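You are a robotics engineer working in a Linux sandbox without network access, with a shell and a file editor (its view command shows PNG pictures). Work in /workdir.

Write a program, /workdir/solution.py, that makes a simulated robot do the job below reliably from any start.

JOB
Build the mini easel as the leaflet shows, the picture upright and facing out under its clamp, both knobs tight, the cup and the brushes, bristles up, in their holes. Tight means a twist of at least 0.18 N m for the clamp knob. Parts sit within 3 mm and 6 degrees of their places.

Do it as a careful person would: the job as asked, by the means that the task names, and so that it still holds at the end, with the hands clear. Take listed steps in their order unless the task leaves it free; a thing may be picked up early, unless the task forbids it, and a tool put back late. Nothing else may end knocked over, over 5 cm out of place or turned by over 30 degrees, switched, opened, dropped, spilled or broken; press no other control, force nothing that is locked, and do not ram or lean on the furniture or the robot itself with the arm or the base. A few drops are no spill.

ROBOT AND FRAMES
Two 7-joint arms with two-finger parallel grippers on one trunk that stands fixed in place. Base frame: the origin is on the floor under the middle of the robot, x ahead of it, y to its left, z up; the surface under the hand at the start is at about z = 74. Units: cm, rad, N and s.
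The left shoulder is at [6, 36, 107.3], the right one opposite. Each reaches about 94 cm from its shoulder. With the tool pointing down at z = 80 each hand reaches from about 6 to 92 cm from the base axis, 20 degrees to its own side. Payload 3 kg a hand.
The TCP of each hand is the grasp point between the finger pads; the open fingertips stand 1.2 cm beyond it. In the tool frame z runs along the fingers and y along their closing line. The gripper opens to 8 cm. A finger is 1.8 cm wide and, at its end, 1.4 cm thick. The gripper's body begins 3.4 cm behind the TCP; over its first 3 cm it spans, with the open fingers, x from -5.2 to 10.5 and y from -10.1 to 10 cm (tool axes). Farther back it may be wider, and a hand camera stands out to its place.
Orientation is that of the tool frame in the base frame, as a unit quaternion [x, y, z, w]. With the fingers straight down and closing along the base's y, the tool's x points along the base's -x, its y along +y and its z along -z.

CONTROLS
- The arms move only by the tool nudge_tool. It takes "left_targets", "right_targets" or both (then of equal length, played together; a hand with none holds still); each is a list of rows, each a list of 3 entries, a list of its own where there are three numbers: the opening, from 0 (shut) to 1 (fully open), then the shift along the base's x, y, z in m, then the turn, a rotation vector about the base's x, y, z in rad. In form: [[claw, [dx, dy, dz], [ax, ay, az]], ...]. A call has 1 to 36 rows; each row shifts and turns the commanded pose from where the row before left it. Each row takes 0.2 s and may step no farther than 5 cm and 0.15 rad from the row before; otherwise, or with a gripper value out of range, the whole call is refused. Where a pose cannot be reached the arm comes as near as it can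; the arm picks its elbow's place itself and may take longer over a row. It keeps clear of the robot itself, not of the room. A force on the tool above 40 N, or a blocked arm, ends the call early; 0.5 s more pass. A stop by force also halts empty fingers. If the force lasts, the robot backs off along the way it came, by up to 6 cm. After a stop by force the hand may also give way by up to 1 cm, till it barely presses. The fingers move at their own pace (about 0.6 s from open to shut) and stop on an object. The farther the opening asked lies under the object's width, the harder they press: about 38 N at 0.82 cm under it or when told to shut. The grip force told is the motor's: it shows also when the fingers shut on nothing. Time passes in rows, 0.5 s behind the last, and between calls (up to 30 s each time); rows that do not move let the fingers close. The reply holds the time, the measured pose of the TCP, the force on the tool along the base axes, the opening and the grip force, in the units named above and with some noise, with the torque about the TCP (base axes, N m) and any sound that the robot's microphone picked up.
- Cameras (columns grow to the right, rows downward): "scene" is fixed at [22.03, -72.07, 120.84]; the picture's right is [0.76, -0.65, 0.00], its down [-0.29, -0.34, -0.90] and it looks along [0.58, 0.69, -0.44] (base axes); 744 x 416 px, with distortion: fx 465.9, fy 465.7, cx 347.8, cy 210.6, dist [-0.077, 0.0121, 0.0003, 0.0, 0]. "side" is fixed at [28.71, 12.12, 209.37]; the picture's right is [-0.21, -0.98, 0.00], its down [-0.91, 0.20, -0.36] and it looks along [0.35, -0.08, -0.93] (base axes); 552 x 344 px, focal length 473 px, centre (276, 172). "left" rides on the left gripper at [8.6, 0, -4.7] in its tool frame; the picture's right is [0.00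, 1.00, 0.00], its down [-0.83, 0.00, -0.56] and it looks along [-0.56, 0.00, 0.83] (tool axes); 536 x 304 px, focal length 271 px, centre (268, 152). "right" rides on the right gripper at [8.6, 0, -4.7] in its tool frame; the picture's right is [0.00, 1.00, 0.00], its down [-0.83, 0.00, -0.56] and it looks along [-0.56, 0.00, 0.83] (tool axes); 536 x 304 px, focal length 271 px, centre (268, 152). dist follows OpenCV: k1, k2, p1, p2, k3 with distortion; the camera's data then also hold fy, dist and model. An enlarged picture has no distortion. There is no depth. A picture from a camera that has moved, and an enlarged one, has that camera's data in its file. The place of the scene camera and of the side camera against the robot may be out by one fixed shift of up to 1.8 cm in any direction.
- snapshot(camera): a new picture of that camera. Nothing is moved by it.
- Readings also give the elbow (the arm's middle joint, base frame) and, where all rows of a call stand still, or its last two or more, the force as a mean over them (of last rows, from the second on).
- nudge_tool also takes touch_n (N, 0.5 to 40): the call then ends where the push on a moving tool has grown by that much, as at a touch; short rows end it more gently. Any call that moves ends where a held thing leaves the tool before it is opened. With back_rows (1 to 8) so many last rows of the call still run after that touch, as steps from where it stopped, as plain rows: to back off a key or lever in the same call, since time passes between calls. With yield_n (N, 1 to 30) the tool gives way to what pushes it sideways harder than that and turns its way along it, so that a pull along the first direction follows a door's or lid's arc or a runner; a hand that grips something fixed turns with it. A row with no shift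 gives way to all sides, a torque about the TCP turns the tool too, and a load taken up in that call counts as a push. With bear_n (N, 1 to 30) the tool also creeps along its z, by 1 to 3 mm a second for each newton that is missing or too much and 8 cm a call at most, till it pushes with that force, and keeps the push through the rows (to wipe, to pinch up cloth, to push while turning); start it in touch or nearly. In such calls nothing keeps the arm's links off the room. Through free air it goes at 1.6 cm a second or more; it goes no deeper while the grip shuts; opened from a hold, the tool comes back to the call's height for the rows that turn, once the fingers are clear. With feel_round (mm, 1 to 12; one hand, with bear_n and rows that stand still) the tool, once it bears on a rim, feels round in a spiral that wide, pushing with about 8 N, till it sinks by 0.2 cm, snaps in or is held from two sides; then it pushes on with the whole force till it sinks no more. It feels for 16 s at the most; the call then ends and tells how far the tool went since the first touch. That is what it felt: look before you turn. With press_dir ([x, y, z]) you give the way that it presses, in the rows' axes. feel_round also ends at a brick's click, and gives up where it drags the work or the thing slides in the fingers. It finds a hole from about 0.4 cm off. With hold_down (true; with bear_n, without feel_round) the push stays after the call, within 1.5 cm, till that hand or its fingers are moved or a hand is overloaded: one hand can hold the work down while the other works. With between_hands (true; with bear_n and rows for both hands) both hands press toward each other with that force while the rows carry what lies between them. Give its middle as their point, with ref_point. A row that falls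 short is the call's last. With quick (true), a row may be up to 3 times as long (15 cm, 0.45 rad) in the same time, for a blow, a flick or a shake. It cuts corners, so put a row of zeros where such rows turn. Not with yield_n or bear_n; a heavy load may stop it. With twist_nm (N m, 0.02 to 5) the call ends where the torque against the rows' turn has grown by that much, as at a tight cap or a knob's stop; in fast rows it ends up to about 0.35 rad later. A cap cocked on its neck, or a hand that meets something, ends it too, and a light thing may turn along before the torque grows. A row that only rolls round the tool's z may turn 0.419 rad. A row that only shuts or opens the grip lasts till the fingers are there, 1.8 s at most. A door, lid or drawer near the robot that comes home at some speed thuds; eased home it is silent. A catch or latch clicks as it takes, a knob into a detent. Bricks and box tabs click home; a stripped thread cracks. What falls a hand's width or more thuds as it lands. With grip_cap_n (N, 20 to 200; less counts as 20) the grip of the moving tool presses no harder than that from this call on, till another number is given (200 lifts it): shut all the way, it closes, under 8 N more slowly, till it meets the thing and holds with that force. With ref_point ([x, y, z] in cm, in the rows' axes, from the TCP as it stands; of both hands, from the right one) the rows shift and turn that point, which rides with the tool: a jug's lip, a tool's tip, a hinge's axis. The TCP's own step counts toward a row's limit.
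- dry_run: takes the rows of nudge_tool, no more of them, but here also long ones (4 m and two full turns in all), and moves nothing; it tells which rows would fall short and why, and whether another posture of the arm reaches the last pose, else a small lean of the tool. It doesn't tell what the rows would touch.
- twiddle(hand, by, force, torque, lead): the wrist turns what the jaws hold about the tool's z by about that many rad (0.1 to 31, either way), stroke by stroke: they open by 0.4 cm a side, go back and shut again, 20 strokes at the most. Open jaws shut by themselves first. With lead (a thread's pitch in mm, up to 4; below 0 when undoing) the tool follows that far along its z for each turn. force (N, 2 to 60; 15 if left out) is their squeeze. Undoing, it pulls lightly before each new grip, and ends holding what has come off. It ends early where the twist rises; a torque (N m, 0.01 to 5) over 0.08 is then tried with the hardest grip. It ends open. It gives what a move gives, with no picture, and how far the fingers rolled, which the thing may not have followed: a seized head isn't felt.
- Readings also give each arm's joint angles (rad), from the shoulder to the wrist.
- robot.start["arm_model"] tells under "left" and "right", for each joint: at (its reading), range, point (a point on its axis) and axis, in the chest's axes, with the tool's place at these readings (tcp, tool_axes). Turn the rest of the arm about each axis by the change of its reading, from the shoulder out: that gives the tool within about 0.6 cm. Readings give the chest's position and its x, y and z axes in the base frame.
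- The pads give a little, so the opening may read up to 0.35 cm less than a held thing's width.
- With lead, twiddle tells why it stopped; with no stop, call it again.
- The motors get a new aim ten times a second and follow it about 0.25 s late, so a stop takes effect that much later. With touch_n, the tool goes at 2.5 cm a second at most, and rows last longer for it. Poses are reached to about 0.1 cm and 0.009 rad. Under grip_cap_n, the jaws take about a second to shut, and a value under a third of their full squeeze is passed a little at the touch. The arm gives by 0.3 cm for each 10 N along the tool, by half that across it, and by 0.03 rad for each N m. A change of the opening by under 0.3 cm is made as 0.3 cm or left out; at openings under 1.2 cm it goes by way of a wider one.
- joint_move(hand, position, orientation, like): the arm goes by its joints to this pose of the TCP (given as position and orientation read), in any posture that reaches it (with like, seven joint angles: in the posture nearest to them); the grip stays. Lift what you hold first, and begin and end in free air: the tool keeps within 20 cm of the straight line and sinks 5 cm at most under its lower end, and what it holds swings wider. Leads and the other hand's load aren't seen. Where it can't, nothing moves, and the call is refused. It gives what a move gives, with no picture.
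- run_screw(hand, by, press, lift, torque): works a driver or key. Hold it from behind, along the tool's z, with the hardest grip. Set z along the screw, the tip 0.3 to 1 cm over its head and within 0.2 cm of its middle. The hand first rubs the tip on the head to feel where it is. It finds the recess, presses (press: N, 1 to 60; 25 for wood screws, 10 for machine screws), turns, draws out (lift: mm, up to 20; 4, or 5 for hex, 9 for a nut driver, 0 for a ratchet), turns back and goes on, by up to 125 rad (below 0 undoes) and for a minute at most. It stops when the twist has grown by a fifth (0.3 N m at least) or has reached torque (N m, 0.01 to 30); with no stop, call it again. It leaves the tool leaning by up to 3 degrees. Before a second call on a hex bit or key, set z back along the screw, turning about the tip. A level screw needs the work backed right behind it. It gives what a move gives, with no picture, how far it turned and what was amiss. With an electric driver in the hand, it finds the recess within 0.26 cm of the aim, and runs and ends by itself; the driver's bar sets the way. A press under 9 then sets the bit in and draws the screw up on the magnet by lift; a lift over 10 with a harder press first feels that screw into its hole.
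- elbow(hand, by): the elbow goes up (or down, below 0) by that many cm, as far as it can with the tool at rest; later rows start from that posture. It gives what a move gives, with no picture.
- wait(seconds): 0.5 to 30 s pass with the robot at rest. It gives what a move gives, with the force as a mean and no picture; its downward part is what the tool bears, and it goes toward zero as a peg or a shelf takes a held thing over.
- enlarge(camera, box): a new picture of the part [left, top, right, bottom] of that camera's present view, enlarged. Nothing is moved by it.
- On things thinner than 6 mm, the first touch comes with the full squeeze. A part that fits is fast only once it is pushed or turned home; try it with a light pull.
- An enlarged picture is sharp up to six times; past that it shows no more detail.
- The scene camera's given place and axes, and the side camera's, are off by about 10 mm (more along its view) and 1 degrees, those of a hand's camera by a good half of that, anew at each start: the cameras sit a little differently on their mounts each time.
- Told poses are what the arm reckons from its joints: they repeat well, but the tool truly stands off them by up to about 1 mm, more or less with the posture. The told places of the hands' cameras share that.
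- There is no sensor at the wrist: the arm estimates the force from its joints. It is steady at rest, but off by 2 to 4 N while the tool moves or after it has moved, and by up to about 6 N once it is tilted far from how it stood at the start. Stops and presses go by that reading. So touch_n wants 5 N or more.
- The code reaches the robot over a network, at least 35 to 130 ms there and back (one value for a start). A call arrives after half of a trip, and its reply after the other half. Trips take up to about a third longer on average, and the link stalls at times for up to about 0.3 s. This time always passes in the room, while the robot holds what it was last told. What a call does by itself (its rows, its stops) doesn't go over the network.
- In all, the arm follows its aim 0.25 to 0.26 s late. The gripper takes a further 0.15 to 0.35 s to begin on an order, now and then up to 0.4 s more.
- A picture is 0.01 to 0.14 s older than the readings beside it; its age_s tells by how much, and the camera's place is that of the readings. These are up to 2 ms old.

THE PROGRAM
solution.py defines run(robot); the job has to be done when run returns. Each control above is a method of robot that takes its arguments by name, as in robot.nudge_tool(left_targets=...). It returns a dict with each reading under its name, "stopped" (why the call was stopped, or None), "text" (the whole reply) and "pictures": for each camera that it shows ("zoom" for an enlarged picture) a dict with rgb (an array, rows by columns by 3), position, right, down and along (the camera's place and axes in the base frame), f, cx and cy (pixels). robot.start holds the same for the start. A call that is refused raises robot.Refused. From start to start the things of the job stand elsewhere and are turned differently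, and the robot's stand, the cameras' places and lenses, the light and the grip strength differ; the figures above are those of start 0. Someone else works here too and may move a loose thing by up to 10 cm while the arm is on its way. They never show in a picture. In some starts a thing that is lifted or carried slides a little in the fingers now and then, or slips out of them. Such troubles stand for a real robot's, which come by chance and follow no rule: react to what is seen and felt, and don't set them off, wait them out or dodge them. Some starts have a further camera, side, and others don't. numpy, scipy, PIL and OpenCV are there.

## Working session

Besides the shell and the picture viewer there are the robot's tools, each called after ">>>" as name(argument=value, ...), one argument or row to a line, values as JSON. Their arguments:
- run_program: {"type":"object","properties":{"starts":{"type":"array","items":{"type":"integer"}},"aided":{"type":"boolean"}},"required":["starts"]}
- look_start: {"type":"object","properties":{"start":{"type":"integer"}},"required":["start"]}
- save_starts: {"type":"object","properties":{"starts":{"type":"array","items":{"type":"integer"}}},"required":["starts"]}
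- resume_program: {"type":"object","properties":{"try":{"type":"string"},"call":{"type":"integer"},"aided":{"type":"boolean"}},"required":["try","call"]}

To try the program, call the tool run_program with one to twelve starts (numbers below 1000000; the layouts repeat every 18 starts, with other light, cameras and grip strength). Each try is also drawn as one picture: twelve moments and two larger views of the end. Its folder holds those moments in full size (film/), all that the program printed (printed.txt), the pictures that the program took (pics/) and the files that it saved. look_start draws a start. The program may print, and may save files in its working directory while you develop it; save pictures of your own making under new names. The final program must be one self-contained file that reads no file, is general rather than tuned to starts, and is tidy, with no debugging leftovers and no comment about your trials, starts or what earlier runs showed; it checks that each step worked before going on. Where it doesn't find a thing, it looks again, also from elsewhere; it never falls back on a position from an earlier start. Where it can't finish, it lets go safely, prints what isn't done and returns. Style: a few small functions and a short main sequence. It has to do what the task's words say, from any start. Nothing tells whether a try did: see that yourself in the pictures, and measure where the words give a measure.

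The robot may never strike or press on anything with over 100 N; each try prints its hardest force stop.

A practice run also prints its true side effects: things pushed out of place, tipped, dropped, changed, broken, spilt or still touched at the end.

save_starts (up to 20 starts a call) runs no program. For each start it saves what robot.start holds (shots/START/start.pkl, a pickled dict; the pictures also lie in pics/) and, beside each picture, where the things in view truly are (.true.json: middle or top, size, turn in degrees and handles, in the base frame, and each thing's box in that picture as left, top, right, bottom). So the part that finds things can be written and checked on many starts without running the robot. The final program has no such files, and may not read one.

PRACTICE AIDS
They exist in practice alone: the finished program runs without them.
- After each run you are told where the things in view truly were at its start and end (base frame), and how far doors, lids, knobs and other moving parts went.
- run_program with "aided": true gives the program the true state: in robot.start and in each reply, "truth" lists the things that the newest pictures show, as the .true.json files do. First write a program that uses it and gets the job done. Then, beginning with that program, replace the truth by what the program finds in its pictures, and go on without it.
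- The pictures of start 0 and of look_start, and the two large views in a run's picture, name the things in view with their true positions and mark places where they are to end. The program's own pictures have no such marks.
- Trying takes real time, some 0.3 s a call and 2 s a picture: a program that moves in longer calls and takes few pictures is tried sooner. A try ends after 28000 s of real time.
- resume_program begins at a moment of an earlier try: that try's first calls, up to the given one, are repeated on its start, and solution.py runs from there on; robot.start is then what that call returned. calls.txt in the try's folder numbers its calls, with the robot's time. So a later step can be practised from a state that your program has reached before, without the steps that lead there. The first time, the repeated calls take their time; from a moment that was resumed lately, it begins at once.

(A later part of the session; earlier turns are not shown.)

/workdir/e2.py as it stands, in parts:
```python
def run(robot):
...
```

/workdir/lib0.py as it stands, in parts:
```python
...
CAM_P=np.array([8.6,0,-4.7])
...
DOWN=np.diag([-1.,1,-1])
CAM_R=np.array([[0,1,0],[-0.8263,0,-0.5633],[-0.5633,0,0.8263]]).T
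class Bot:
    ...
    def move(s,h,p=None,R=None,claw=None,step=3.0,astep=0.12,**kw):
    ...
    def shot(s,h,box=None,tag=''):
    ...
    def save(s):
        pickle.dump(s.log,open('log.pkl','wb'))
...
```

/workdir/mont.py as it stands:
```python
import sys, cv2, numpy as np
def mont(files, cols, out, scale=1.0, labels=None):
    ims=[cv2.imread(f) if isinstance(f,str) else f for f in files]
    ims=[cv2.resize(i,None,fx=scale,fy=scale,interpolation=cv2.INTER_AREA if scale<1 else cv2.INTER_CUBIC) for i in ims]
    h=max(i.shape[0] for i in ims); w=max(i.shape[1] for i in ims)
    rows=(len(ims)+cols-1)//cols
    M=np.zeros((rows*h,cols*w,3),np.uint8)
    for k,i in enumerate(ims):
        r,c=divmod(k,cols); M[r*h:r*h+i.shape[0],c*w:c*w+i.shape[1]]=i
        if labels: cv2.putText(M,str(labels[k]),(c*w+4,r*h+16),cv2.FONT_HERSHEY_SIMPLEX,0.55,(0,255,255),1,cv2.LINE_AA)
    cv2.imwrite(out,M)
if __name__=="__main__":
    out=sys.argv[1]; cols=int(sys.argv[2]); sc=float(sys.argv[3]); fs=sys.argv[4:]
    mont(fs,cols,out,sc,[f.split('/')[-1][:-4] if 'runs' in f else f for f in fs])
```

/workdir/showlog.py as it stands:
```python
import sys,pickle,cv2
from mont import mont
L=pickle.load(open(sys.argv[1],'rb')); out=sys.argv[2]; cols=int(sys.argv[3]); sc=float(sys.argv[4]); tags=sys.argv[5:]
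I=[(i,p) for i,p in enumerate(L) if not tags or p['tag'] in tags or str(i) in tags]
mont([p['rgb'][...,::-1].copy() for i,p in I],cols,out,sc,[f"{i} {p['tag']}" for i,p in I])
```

View /workdir/view/a.png

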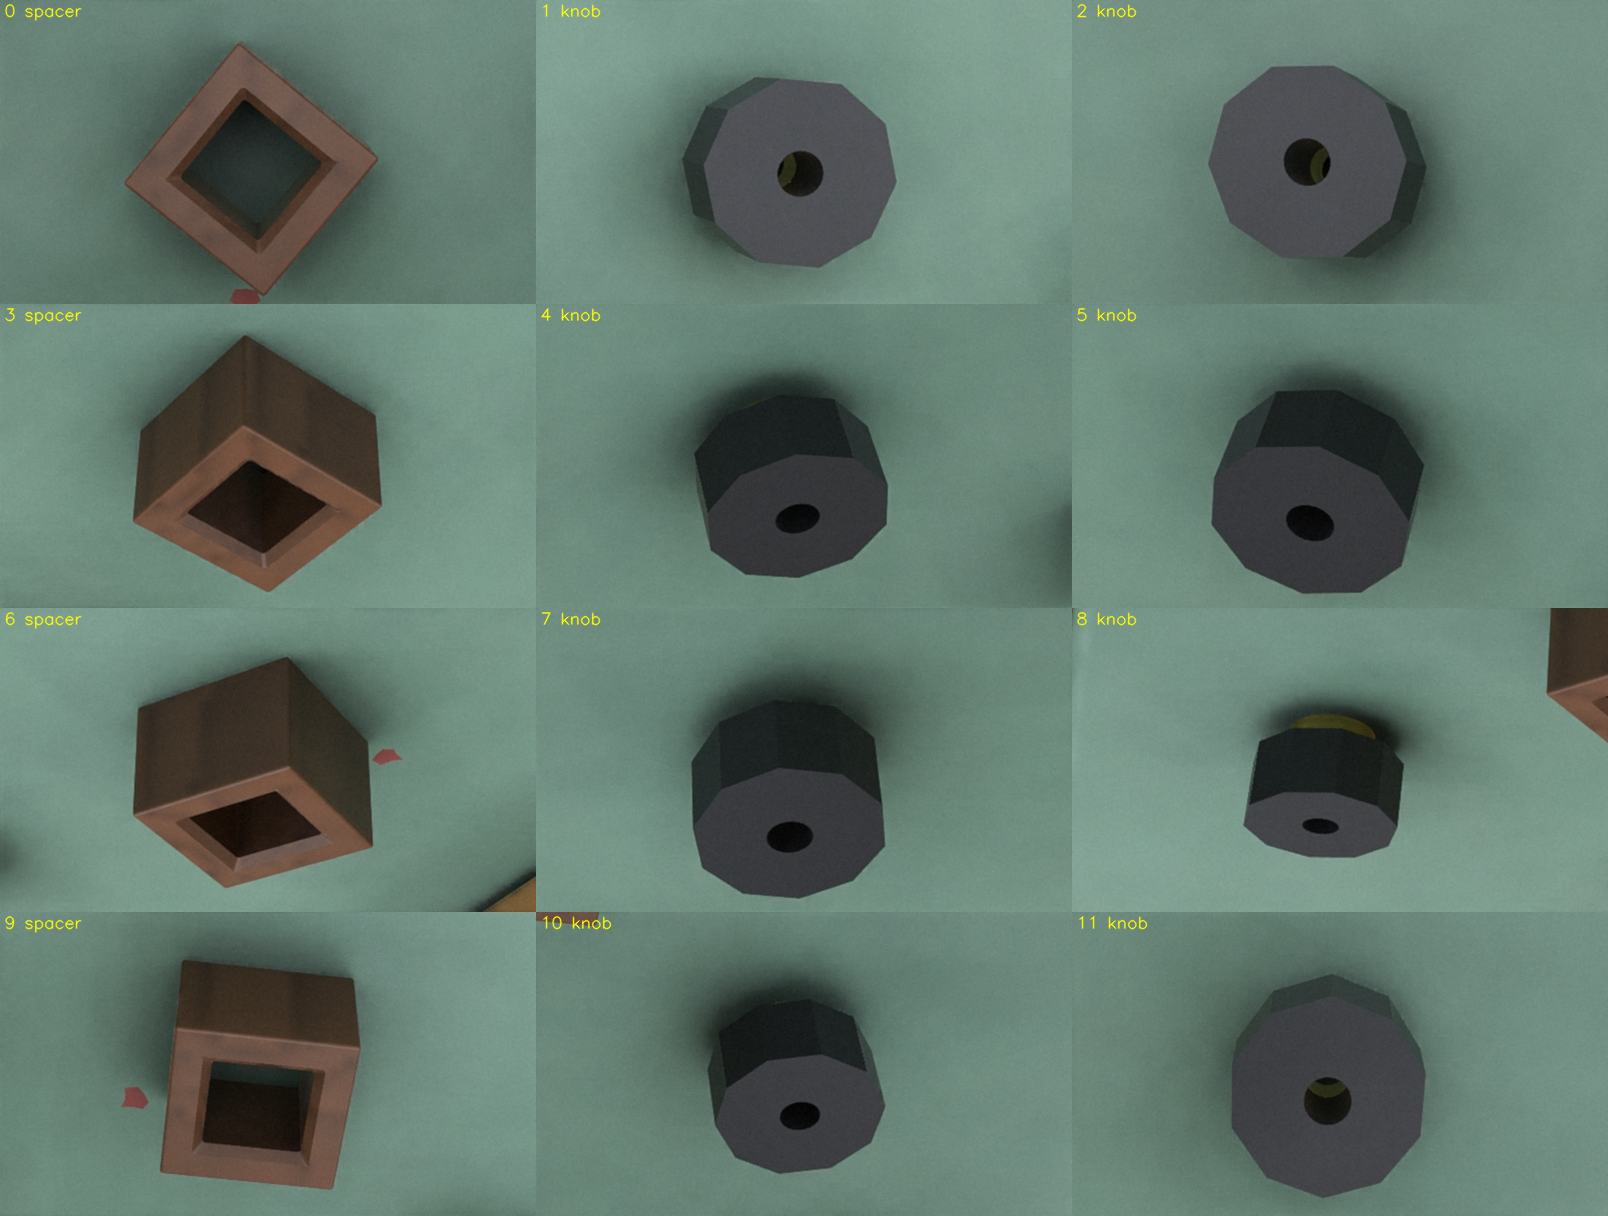

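View /workdir/view/b.png

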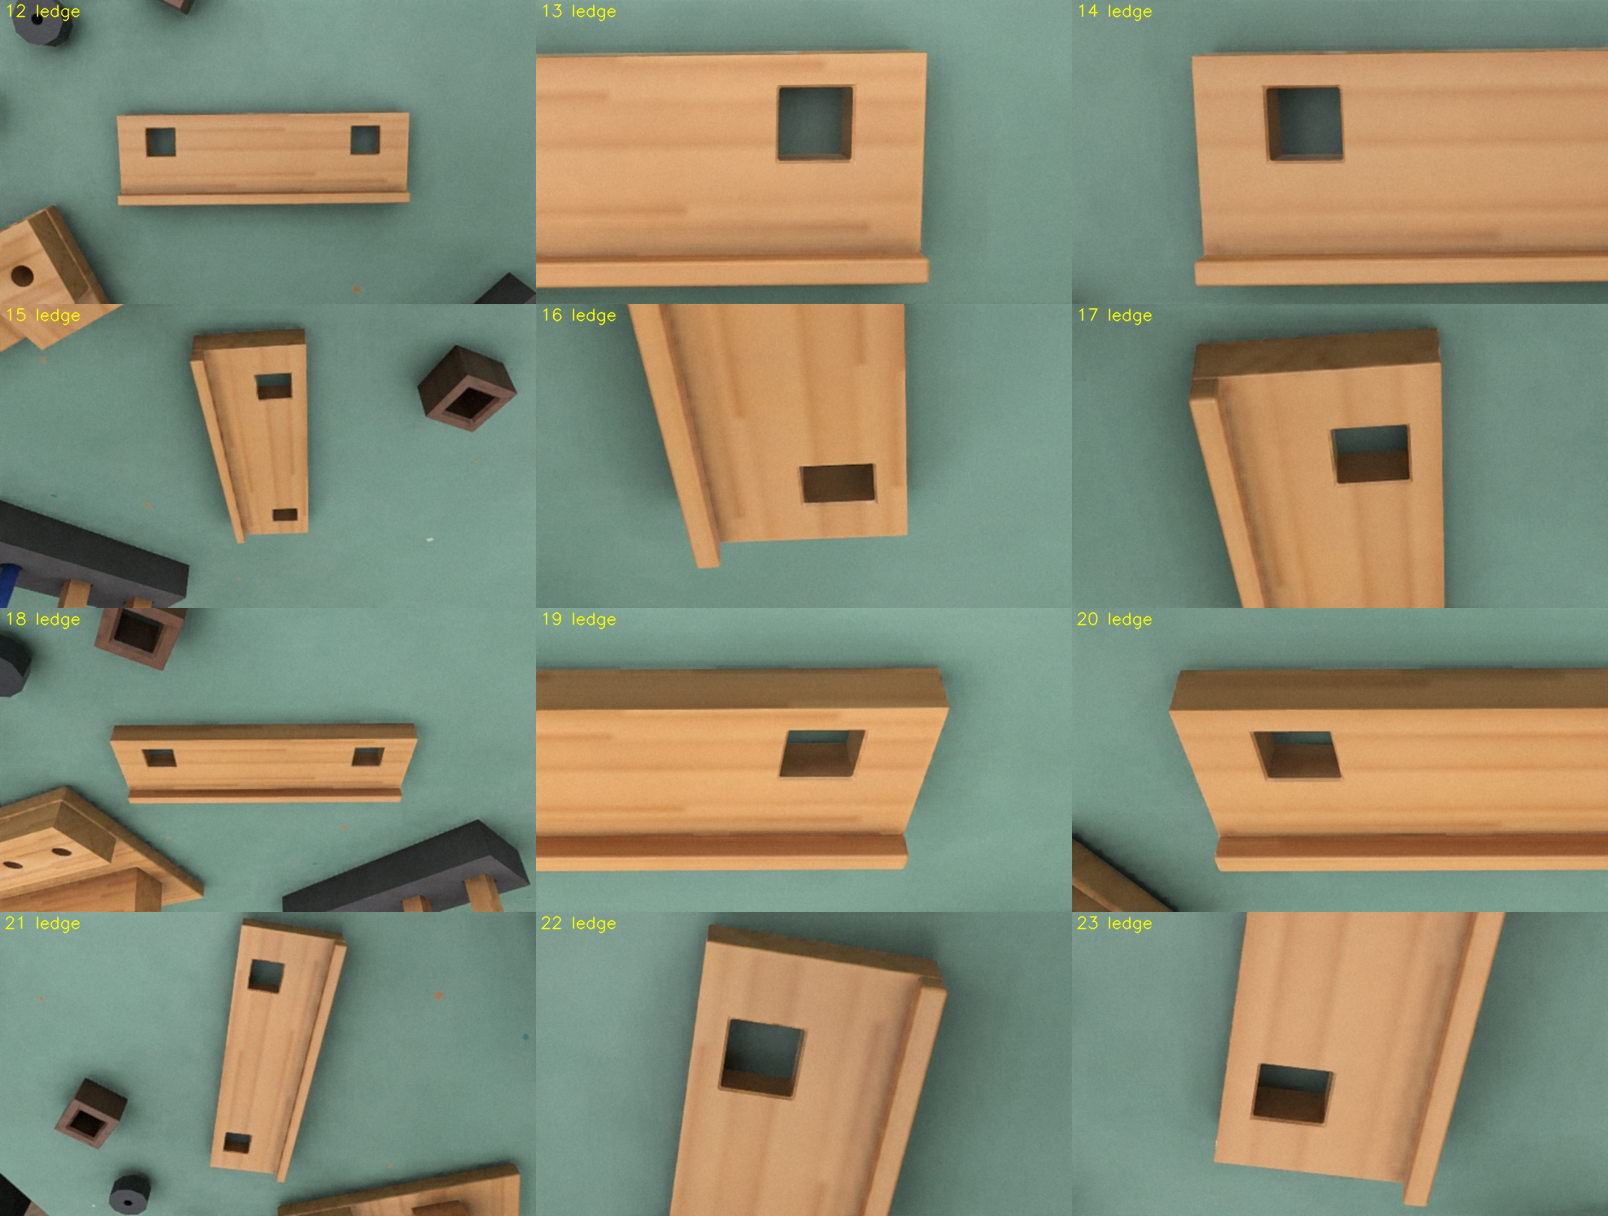

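View /workdir/view/c.png

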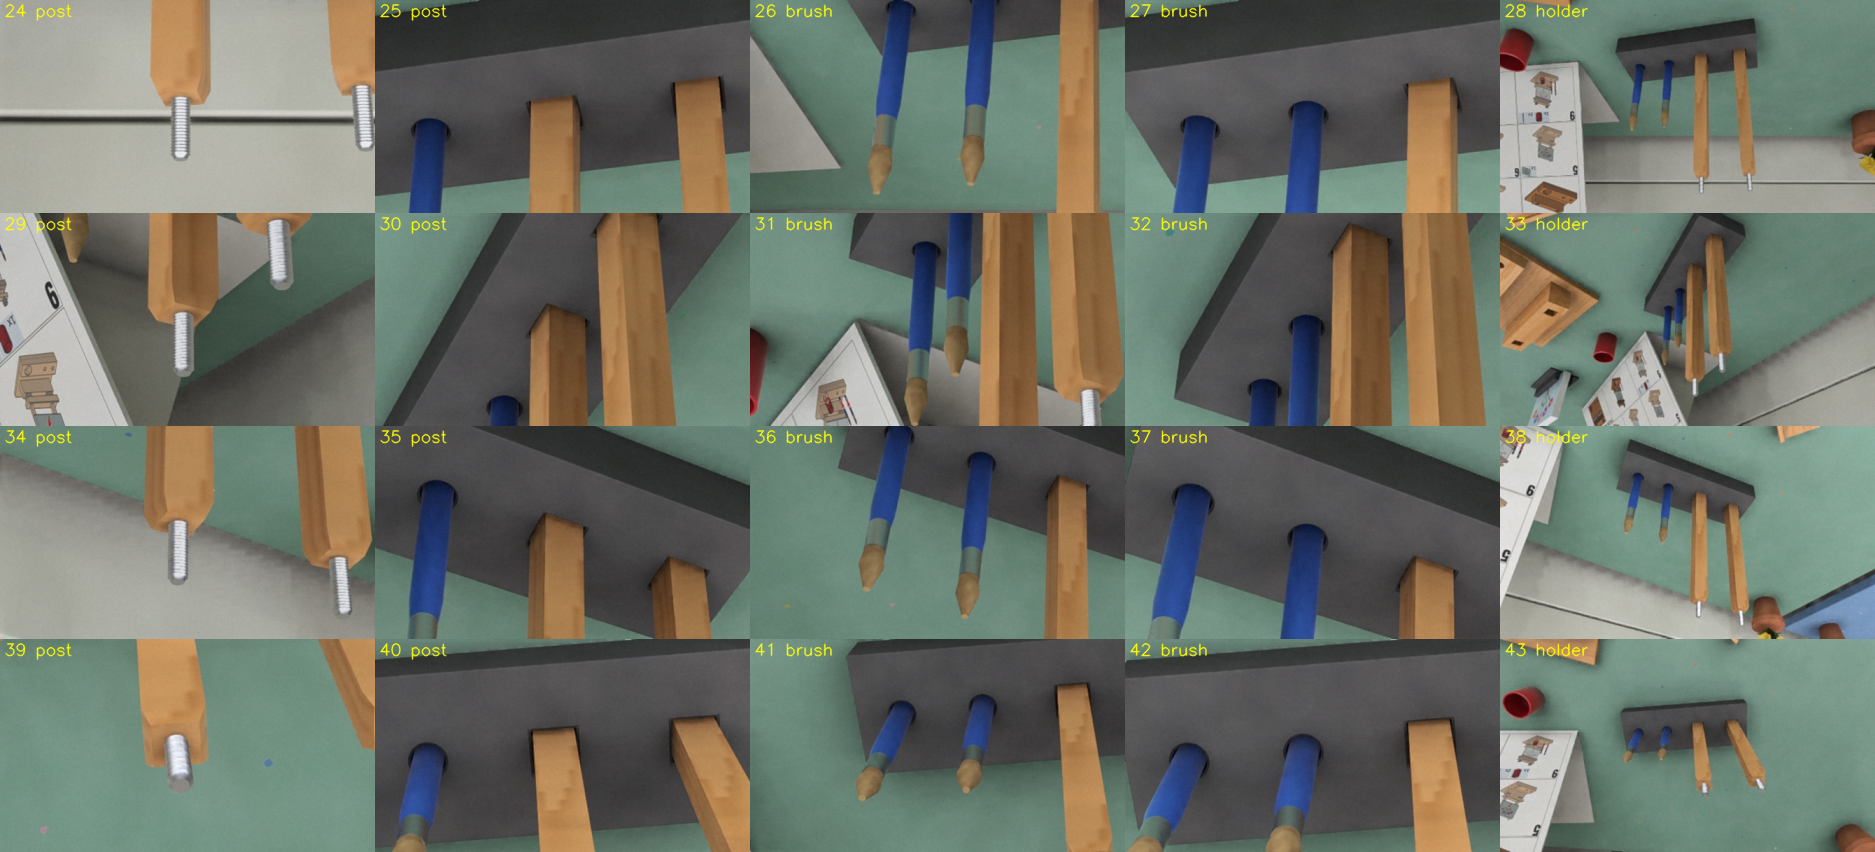

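```bash
cd /workdir; python3 showlog.py runs/004_start1/log.pkl view/a.png 5 0.7 clamp rail; python3 showlog.py runs/004_start1/log.pkl view/b.png 4 0.8 canvas cup base
```

```text
(no output)
```

View /workdir/view/a.png

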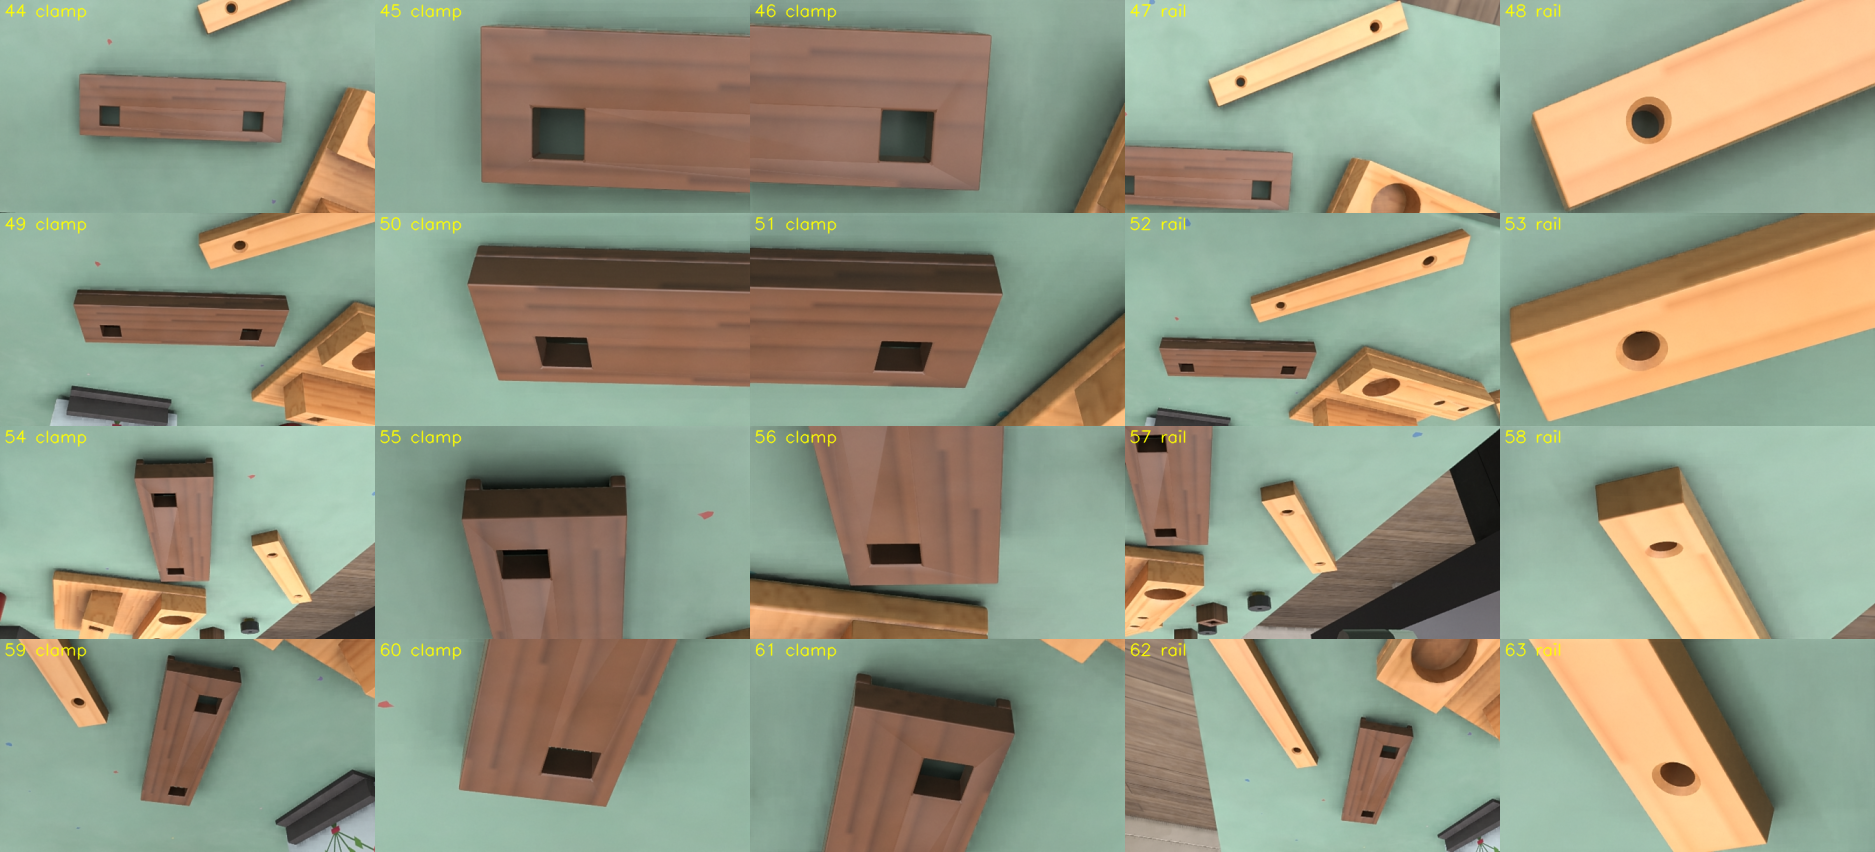

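View /workdir/view/b.png

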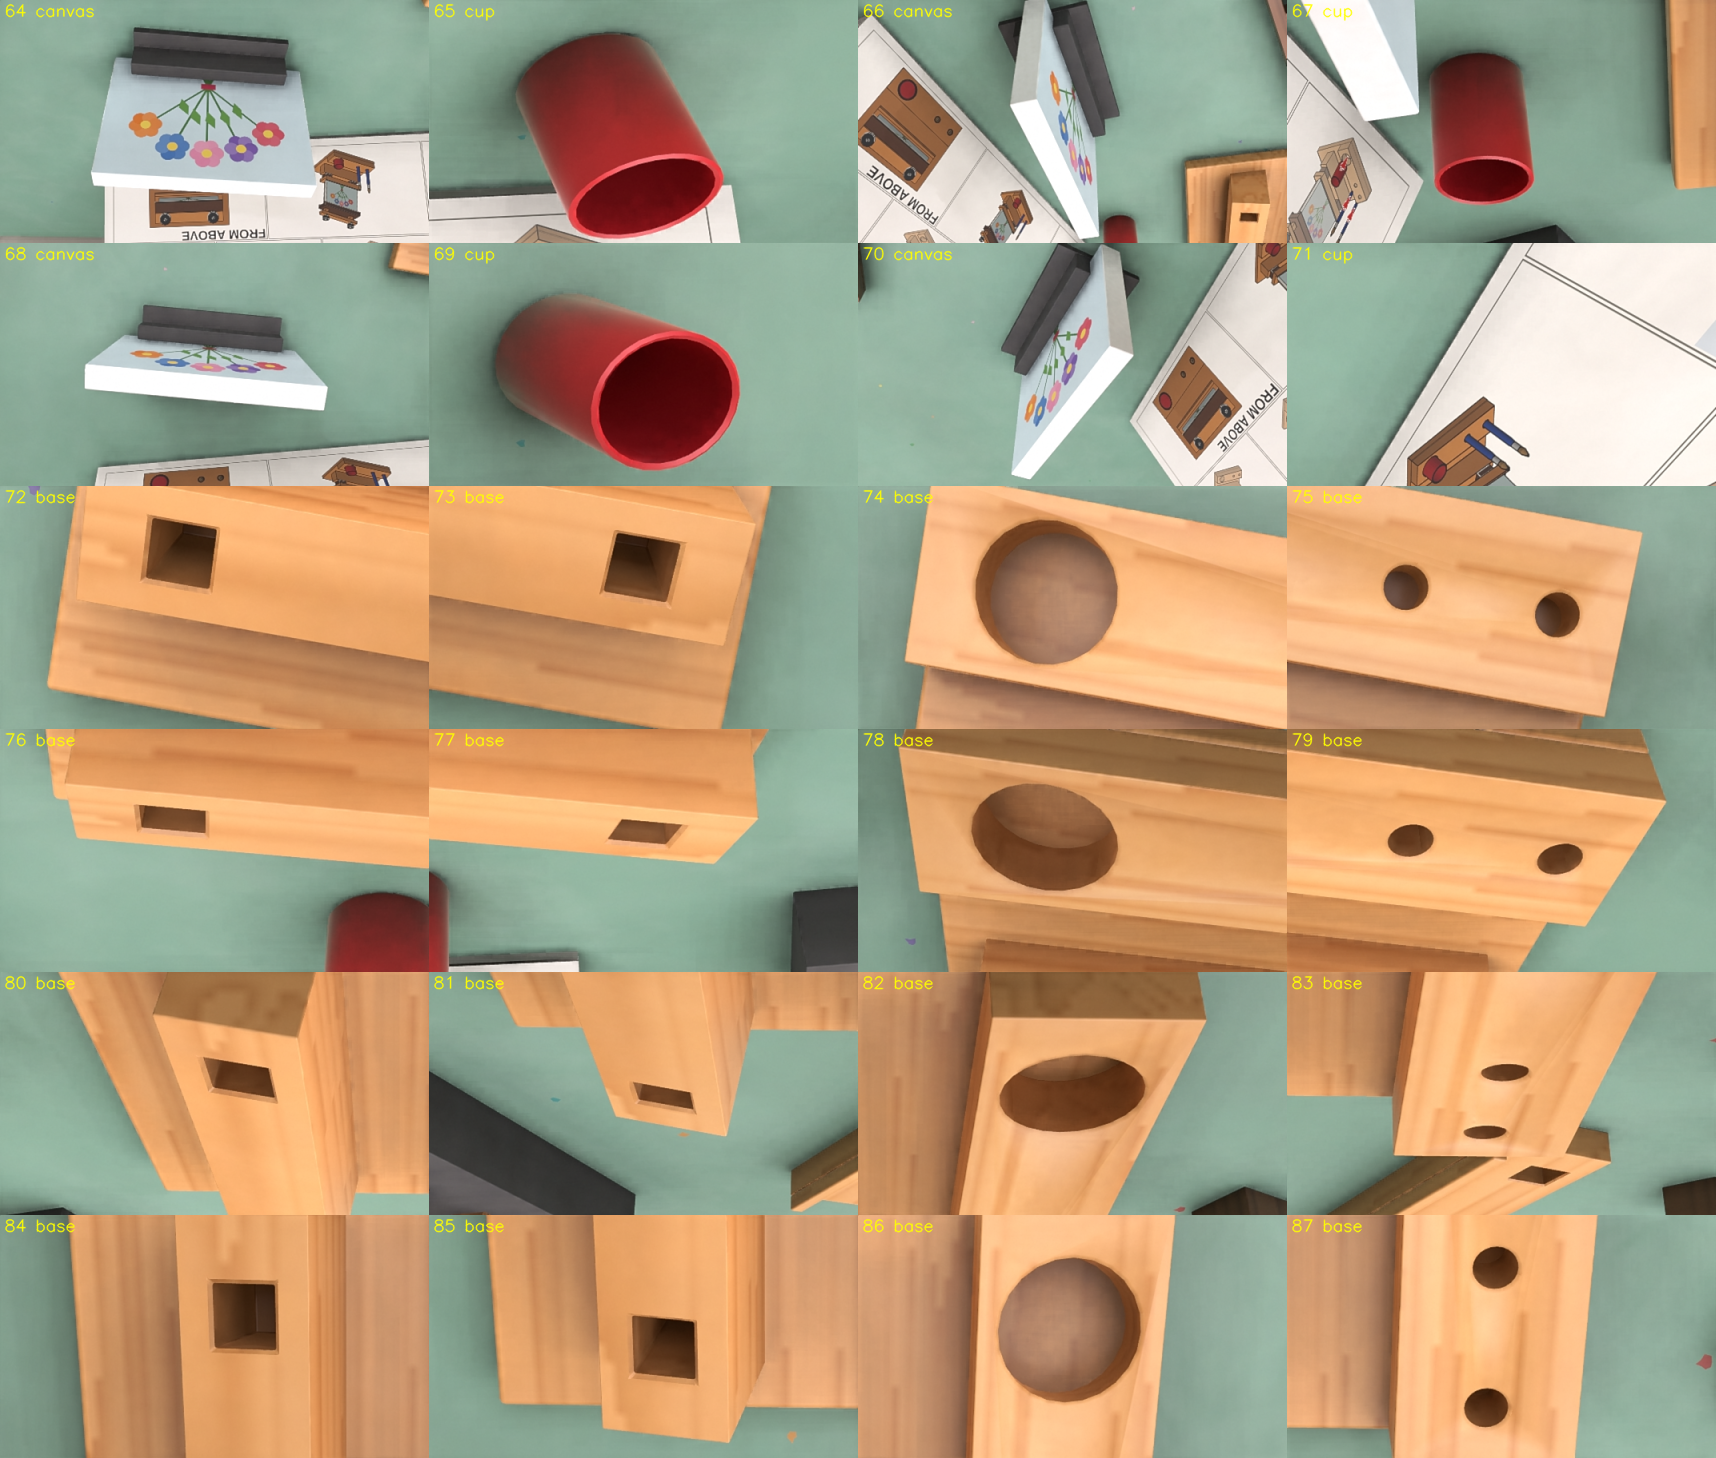

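```bash
cd /workdir
python3 - <<'EOF'
import pickle, numpy as np, cv2
from scipy.spatial.transform import Rotation as Rot
np.set_printoptions(precision=4,suppress=True)
L=pickle.load(open('runs/004_start1/log.pkl','rb'))
for h in('left','right'):
    A=[];B=[]
    for p in L:
        if p['hand']!=h: continue
        P,R=p['tool']; Rc=np.array([p['right'],p['down'],p['along']]).T
        A.append(R.T@(p['position']-P)); B.append(Rot.from_matrix(R.T@Rc).as_rotvec())
    print(h,np.mean(A,0),np.std(A,0),np.mean(B,0),np.std(B,0)); print(Rot.from_rotvec(np.mean(B,0)).as_matrix())
for p in L[:3]: print(p['position'],p['along'],p['f'],p['cx'],p['cy'],p['tool'][0],p['q'])
def ortho(p,c,yaw,z,w,h,s=40):
    xs=(np.arange(w*s)/s-w/2); ys=(h/2-np.arange(h*s)/s); X,Y=np.meshgrid(xs,ys)
    ca,sa=np.cos(yaw),np.sin(yaw)
    P=np.stack([c[0]+ca*X-sa*Y,c[1]+sa*X+ca*Y,np.full_like(X,z)],-1)
    Rc=np.array([p['right'],p['down'],p['along']]).T
    v=(P-p['position'])@Rc
    im=cv2.remap(p['rgb'][...,::-1],(p['f']*v[...,0]/v[...,2]+p['cx']).astype('f4'),(p['f']*v[...,1]/v[...,2]+p['cy']).astype('f4'),cv2.INTER_CUBIC)
    im=im.copy()
    for i in range(-w//2,w//2+1): cv2.line(im,(int((i+w/2)*s),0),(int((i+w/2)*s),h*s),(255,0,0) if i%5==0 else (90,90,90),1)
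    for i in range(-h//2,h//2+1): cv2.line(im,(0,int((i+h/2)*s)),(w*s,int((i+h/2)*s)),(255,0,0) if i%5==0 else (90,90,90),1)
    return im
L3=pickle.load(open('runs/003_start1/log.pkl','rb'))
from mont import mont
mont([ortho(L3[0],(63.1,-3.7),np.radians(-99),77.2,24,22,30),ortho(L3[0],(63.1,-3.7),np.radians(-99),79.1,24,22,30)],2,'view/a.png')
EOF
```

```text
left [ 8.5896  0.0794 -4.7635] [0.0749 0.0429 0.0232] [-0.4689 -0.4676  1.5194] [0.0017 0.002  0.0019]
[[ 0.0005 -0.8265 -0.5629]
 [ 1.     -0.      0.0008]
 [-0.0007 -0.5629  0.8265]]
right [ 8.5733  0.0294 -4.8307] [0.0468 0.0452 0.0335] [-0.4676 -0.4682  1.5191] [0.0013 0.002  0.0015]
[[ 0.0005 -0.8268 -0.5625]
 [ 1.      0.0007 -0.0002]
 [ 0.0005 -0.5625  0.8268]]
[45.98  6.78 99.14] [ 0.1     0.0029 -0.995 ] 1407.5 270.9 148.1 [51.25  6.72 90.82] [0.246, 0.443, 0.278, 1.881, 0.127, 1.272, 0.459]
[46.01  6.76 99.12] [ 0.0999  0.0024 -0.995 ] 1623.8 -238.0 209.3 [51.25  6.72 90.82] [0.246, 0.443, 0.278, 1.881, 0.127, 1.272, 0.459]
[46.02  6.76 99.11] [ 0.0998  0.0022 -0.995 ] 1625.7 722.1 453.9 [51.25  6.72 90.82] [0.246, 0.443, 0.278, 1.881, 0.127, 1.272, 0.459]
```

View /workdir/view/a.png

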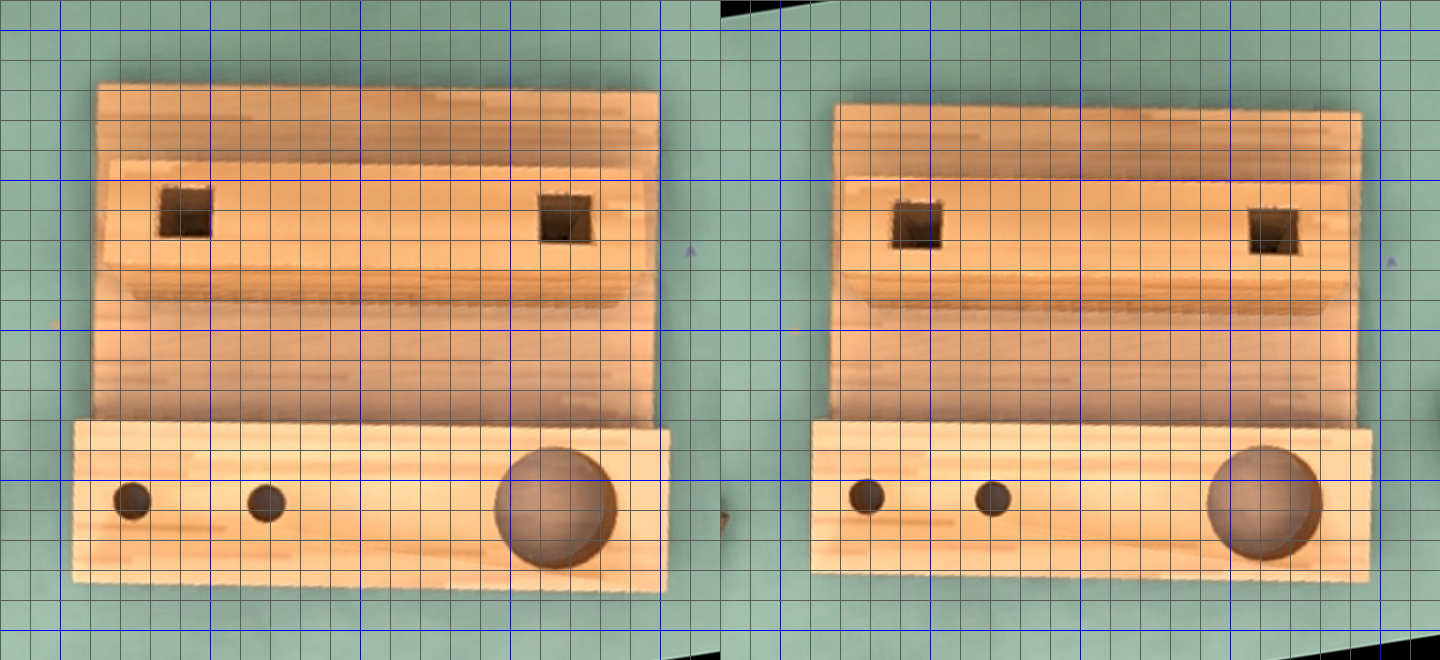

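```bash
cd /workdir; python3 - <<'EOF'
import pickle, numpy as np
from scipy.spatial.transform import Rotation as Rot
np.set_printoptions(precision=4,suppress=True)
for s in range(8):
    d=pickle.load(open(f'shots/{s}/start.pkl','rb'))
    o=[]
    for h in('left','right'):
        p=d['pictures'][h]; Rc=np.array([p['right'],p['down'],p['along']]).T
        P=np.array(d[h+'_position']); R=Rot.from_quat(d[h+'_orientation']).as_matrix()
        m=d['arm_model'][h]; Ch=np.array(d['chest axes']).T
        P2=d['chest position']+Ch@m['tcp']; R2=Ch@np.array(m['tool_axes']).T
        o+= [R.T@(p['position']-P),(P2-P).round(2),Rot.from_matrix(R2.T@Rc).as_rotvec()]
    print(s,*o)
EOF
cat > e3.py <<'EOF'
def run(robot):
    b=Bot(robot)
    def rd(tag,rep):
        p=np.array(rep['left_position']); w=(Rot.from_quat(rep['left_orientation'])*Rot.from_matrix(DOWN).inv()).as_rotvec()
        print(tag,rep['t'],p,np.round(w,4),rep['left_ft_force'],rep['left_gripper_width'],rep['left_gripper_force'])
    def cam():
        pic=list(robot.enlarge(camera='left',box=[200,100,300,200])['pictures'].values())[0]
        Rc=np.array([pic['right'],pic['down'],pic['along']]).T; R=Rc@CAM_R.T
        print('   cam',np.round(pic['position']-R@CAM_P,3),np.round(Rot.from_matrix(R@DOWN.T).as_rotvec(),4))
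    rd('move',b.move('left',[50,20,100],DOWN))
    for i in range(4): rd('wait',robot.wait(seconds=0.5)); cam()
    for i in range(3): rd('zero',robot.nudge_tool(left_targets=[[1,[0,0,0],[0,0,0]]]))
    for i in range(5): rd('x+.03',robot.nudge_tool(left_targets=[[1,[0.0003,0,0],[0,0,0]]]))
    for i in range(5): rd('x-.03',robot.nudge_tool(left_targets=[[1,[-0.0003,0,0],[0,0,0]]]))
    for i in range(5): rd('ry+.002',robot.nudge_tool(left_targets=[[1,[0,0,0],[0,0.002,0]]]))
    for i in range(5): rd('ry-.002',robot.nudge_tool(left_targets=[[1,[0,0,0],[0,-0.002,0]]]))
    for i in range(3):
        rd('y+5',robot.nudge_tool(left_targets=[[1,[0,0.025,0],[0,0,0]]]*2)); rd('wait',robot.wait(seconds=1))
    rd('y-15',robot.nudge_tool(left_targets=[[1,[0,-0.025,0],[0,0,0]]]*6+[[1,[0,0,0],[0,0,0]]]*5)); rd('wait',robot.wait(seconds=1));rd('wait',robot.wait(seconds=3)); cam()
    for c in (1,0.6,0.3,0):
        rd('claw',robot.nudge_tool(left_targets=[[c,[0,0,0],[0,0,0]]])); b.shot('left',tag='fingers')
    b.save()
EOF
cat lib0.py e3.py > solution.py
```

```text
0 [ 8.5598 -0.0971 -4.79  ] [ 0.02 -0.03  0.02] [-0.4685 -0.4688  1.5204] [ 8.5699 -0.0571 -4.83  ] [ 0.01 -0.01  0.  ] [-0.4689 -0.4691  1.52  ]
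1 [ 8.5506  0.0729 -4.8071] [ 0.   -0.04  0.  ] [-0.4692 -0.4678  1.5188] [ 8.6001  0.0328 -4.85  ] [-0.01 -0.01  0.  ] [-0.469  -0.4679  1.519 ]
2 [ 8.5702  0.1029 -4.77  ] [-0.05  0.03 -0.01] [-0.4686 -0.4677  1.5187] [ 8.5701  0.0325 -4.8399] [-0.03  0.03  0.02] [-0.4688 -0.4677  1.5187]
3 [ 8.6599 -0.0573 -4.79  ] [ 0.01 -0.    0.  ] [-0.4671 -0.4685  1.518 ] [ 8.6199 -0.0472 -4.85  ] [-0.   -0.01 -0.01] [-0.4674 -0.4681  1.5182]
4 [ 8.54 -0.08 -4.82] [-0.01  0.    0.02] [-0.4671 -0.4673  1.5188] [ 8.8007 -0.04   -4.6776] [ 0.01 -0.01 -0.01] [-0.4673 -0.4675  1.5184]
5 [ 8.67 -0.04 -4.77] [-0.01 -0.02 -0.01] [-0.467  -0.468   1.5185] [ 8.6002 -0.0472 -4.8772] [-0.01 -0.04  0.01] [-0.4669 -0.4676  1.5184]
6 [ 8.56  0.12 -4.74] [ 0.01  0.03 -0.02] [-0.4682 -0.4674  1.519 ] [ 8.5603  0.0268 -4.8571] [0.04 0.01 0.01] [-0.4682 -0.4675  1.5191]
7 [ 8.49  0.06 -4.82] [ 0.   -0.01  0.01] [-0.4686 -0.4675  1.5191] [ 8.56  0.07 -4.88] [-0.01  0.01  0.  ] [-0.4684 -0.4669  1.5196]
```

>>> run_program(
  starts=[1],
)

```text
start 1: the program ran to its end; ended at 44 s after 50 calls; force stops 0; side effects: none; picture: runs/005_start1/film.png
truly, at the start (base frame, cm): easel base middle [63.1, -3.7, 76.7], turned -99.0 degrees; easel post middle [80.0, 26.8, 85.7], turned -79.0 degrees; spacer block middle [49.6, 21.6, 75.1], turned -61.0 degrees; stubby brush middle [81.9, 16.5, 81.1], turned -79.0 degrees; easel post middle [81.0, 21.4, 85.7], turned -79.0 degrees; spacer block middle [48.4, 6.7, 75.1], turned -40.0 degrees; stubby brush middle [82.8, 12.0, 81.1], turned -79.0 degrees; canvas ledge middle [61.0, 20.0, 74.9], turned 56.0 degrees; posy canvas middle [77.4, -29.9, 80.1], turned -95.0 degrees; canvas clamp middle [57.7, -25.8, 74.8],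 turned -80.0 degrees; top rail middle [45.4, -18.6, 74.6], turned -56.0 degrees; dipping cup middle [79.8, -5.5, 76.4], turned -71.0 degrees; clamp knob middle [47.5, 14.3, 74.9], turned 139.0 degrees; clamp knob middle [43.9, 0.1, 74.9], turned -143.0 degrees; canvas holder middle [77.4, -29.9, 75.3], turned -95.0 degrees; easel leaflet middle [96.2, -18.4, 87.3], turned -84.0 degrees
truly, at the end (base frame, cm): easel base middle [63.1, -3.7, 76.7], turned -99.0 degrees; easel post middle [80.0, 26.8, 85.7], turned -79.0 degrees; spacer block middle [49.6, 21.6, 75.1], turned -61.0 degrees; stubby brush middle [81.9, 16.5, 81.1], turned -79.0 degrees; easel post middle [81.0, 21.4, 85.7], turned -79.0 degrees; spacer block middle [48.4, 6.7, 75.1], turned -40.0 degrees; stubby brush middle [82.8, 12.0, 81.1], turned -79.0 degrees; canvas ledge middle [61.0, 20.0, 74.9], turned 56.0 degrees; posy canvas middle [77.4, -29.9, 80.1], turned -95.0 degrees; canvas clamp middle [57.7, -25.8, 74.8], turned -80.0 degrees; top rail middle [45.4, -18.6, 74.6], turned -56.0 degrees; dipping cup middle [79.8, -5.5, 76.4], turned -71.0 degrees; clamp knob middle [47.5, 14.3, 74.9], turned 139.0 degrees; clamp knob middle [43.9, 0.1, 74.9], turned -143.0 degrees; canvas holder middle [77.4, -29.9, 75.3], turned -95.0 degrees; parts holder middle [81.4, 19.4, 75.5], turned -79.0 degrees
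5 [ 50.14  20.03 100.  ] [ 0.    -0.002 -0.002] [0.8, 0.1, 0.3] 8.01 0.1
x+.03 12.3 [ 50.14  20.03 100.  ] [ 0.    -0.002 -0.002] [0.8, 0.1, 0.3] 8.01 0.0
x-.03 13.0 [ 50.14  20.03 100.  ] [ 0.    -0.002 -0.002] [0.8, 0.1, 0.3] 8.01 0.0
x-.03 13.8 [ 50.15  20.03 100.  ] [ 0.    -0.002 -0.002] [0.8, 0.2, 0.3] 8.01 0.1
x-.03 14.6 [ 50.15  20.03 100.  ] [ 0.    -0.002 -0.002] [0.8, 0.1, 0.3] 8.01 0.0
x-.03 15.3 [ 49.97  19.99 100.  ] [ 0.    -0.002 -0.002] [1.6, 0.0, 0.2] 8.01 0.1
x-.03 16.1 [ 49.98  19.99 100.01] [ 0.    -0.002 -0.002] [1.5, 0.0, 0.3] 8.01 0.1
ry+.002 16.9 [ 49.97  20.   100.01] [ 0.    -0.002 -0.002] [1.5, 0.0, 0.2] 8.01 0.0
ry+.002 17.6 [ 49.97  20.   100.01] [ 0.    -0.002 -0.002] [1.4, 0.0, 0.2] 8.01 0.0
ry+.002 18.4 [ 49.97  20.   100.02] [ 0.006  0.006 -0.002] [1.2, 0.1, 0.0] 8.01 0.0
ry+.002 19.2 [ 49.98  19.99 100.01] [ 0.004  0.006 -0.002] [1.3, 0.0, -0.1] 8.01 0.2
ry+.002 19.9 [ 49.98  19.99 100.02] [-0.004  0.01  -0.002] [1.1, 0.0, 0.1] 8.01 0.0
ry-.002 20.7 [ 49.99  20.   100.01] [-0.004  0.01  -0.002] [1.2, 0.1, 0.1] 8.01 0.1
ry-.002 21.5 [ 49.99  20.   100.01] [-0.004  0.01  -0.002] [1.2, 0.1, 0.1] 8.01 0.1
ry-.002 22.3 [ 49.99  20.   100.01] [-0.004  0.01  -0.002] [1.1, 0.1, 0.1] 8.01 0.0
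ry-.002 23.0 [ 50.  20. 100.] [-0.004  0.    -0.002] [1.7, -0.1, -0.2] 8.01 0.0
ry-.002 23.8 [ 49.99  20.01 100.01] [-0.004  0.    -0.002] [1.6, 0.0, -0.1] 8.01 0.1
y+5 24.8 [ 50.02  24.96 100.01] [-0.006  0.    -0.002] [1.0, -1.1, -1.2] 8.01 0.1
wait 26.3 [ 50.01  25.   100.01] [-0.004  0.    -0.002] [1.0, -0.8, -1.3] 8.01 0.1
y+5 27.3 [ 50.01  29.98 100.  ] [-0.006  0.    -0.002] [1.8, -1.9, -0.3] 8.01 0.1
wait 28.9 [50.01 29.99 99.99] [-0.004  0.    -0.002] [1.6, -1.6, -0.4] 8.01 0.0
y+5 29.8 [ 49.99  35.04 100.05] [-0.006  0.    -0.002] [0.6, -1.5, 0.0] 8.01 0.1
wait 31.4 [ 49.98  35.03 100.02] [-0.002  0.    -0.002] [0.5, -1.2, 0.1] 8.01 0.1
y-15 34.2 [50.   19.98 99.99] [-0.004  0.    -0.002] [1.0, 0.3, -0.1] 8.01 0.1
wait 35.7 [50.   19.98 99.99] [-0.004  0.    -0.002] [1.0, 0.4, -0.1] 8.01 0.0
wait 39.3 [50.   19.98 99.99] [-0.004  0.    -0.002] [1.1, 0.4, 0.0] 8.01 0.2
   cam [ 50.017  20.1   100.063] [-0.0025  0.0007 -0.0009]
claw 40.1 [50.   19.98 99.99] [-0.004  0.    -0.002] [1.0, 0.4, 0.0] 8.01 0.0
claw 41.4 [50.   19.98 99.99] [-0.004  0.    -0.002] [1.1, 0.4, 0.0] 4.79 0.2
claw 42.6 [50.   19.98 99.99] [-0.004  0.    -0.002] [1.0, 0.3, 0.0] 2.41 0.1
claw 43.9 [50.   19.98 99.99] [-0.004  0.    -0.002] [1.0, 0.3, 0.0] 0.0 33.2
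```

```bash
cd /workdir; head -18 runs/005_start1/printed.txt;  python3 showlog.py runs/005_start1/log.pkl view/a.png 2 1
```

```text
left err [-0.01 -0.03  0.02] [ 0.    -0.002  0.   ] [0.127, -0.147, 0.22, 2.431, 0.04, 0.853, 0.318] [1.9, 0.9, 1.0]
move 1.6 [ 49.99  19.97 100.02] [ 0.    -0.002  0.   ] [1.9, 0.9, 1.0] 8.01 0.0
wait 2.6 [ 49.97  19.99 100.  ] [ 0.    -0.002 -0.002] [1.7, 0.7, 0.8] 8.01 0.0
   cam [ 49.995  20.108 100.079] [-0.0003 -0.001  -0.0012]
wait 3.8 [ 49.97  19.99 100.  ] [ 0.    -0.002 -0.002] [1.7, 0.7, 0.8] 8.01 0.1
   cam [ 49.995  20.109 100.078] [-0.0003 -0.001  -0.0011]
wait 4.9 [ 49.97  19.99 100.  ] [ 0.    -0.002 -0.002] [1.7, 0.8, 0.8] 8.01 0.1
   cam [ 49.995  20.109 100.078] [-0.0003 -0.001  -0.0011]
wait 6.1 [ 49.97  19.99 100.  ] [ 0.    -0.002 -0.002] [1.7, 0.7, 0.8] 8.01 0.0
   cam [ 49.995  20.109 100.078] [-0.0003 -0.001  -0.0012]
zero 6.9 [ 49.97  19.99 100.  ] [ 0.    -0.002 -0.002] [1.8, 0.8, 0.7] 8.01 0.0
zero 7.7 [ 49.97  19.99 100.  ] [ 0.    -0.002 -0.002] [1.7, 0.8, 0.8] 8.01 0.1
zero 8.4 [ 49.97  19.99 100.  ] [ 0.    -0.002 -0.002] [1.7, 0.8, 0.8] 8.01 0.1
x+.03 9.2 [ 49.97  19.99 100.  ] [ 0.    -0.002 -0.002] [1.7, 0.7, 0.8] 8.01 0.0
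x+.03 10.0 [ 50.05  19.93 100.01] [ 0.    -0.002 -0.002] [1.1, 0.8, 0.4] 8.01 0.0
x+.03 10.7 [ 50.15  20.03 100.01] [ 0.    -0.002 -0.002] [0.8, 0.1, 0.3] 8.01 0.1
x+.03 11.5 [ 50.14  20.03 100.  ] [ 0.    -0.002 -0.002] [0.8, 0.1, 0.3] 8.01 0.1
x+.03 12.3 [ 50.14  20.03 100.  ] [ 0.    -0.002 -0.002] [0.8, 0.1, 0.3] 8.01 0.0
```

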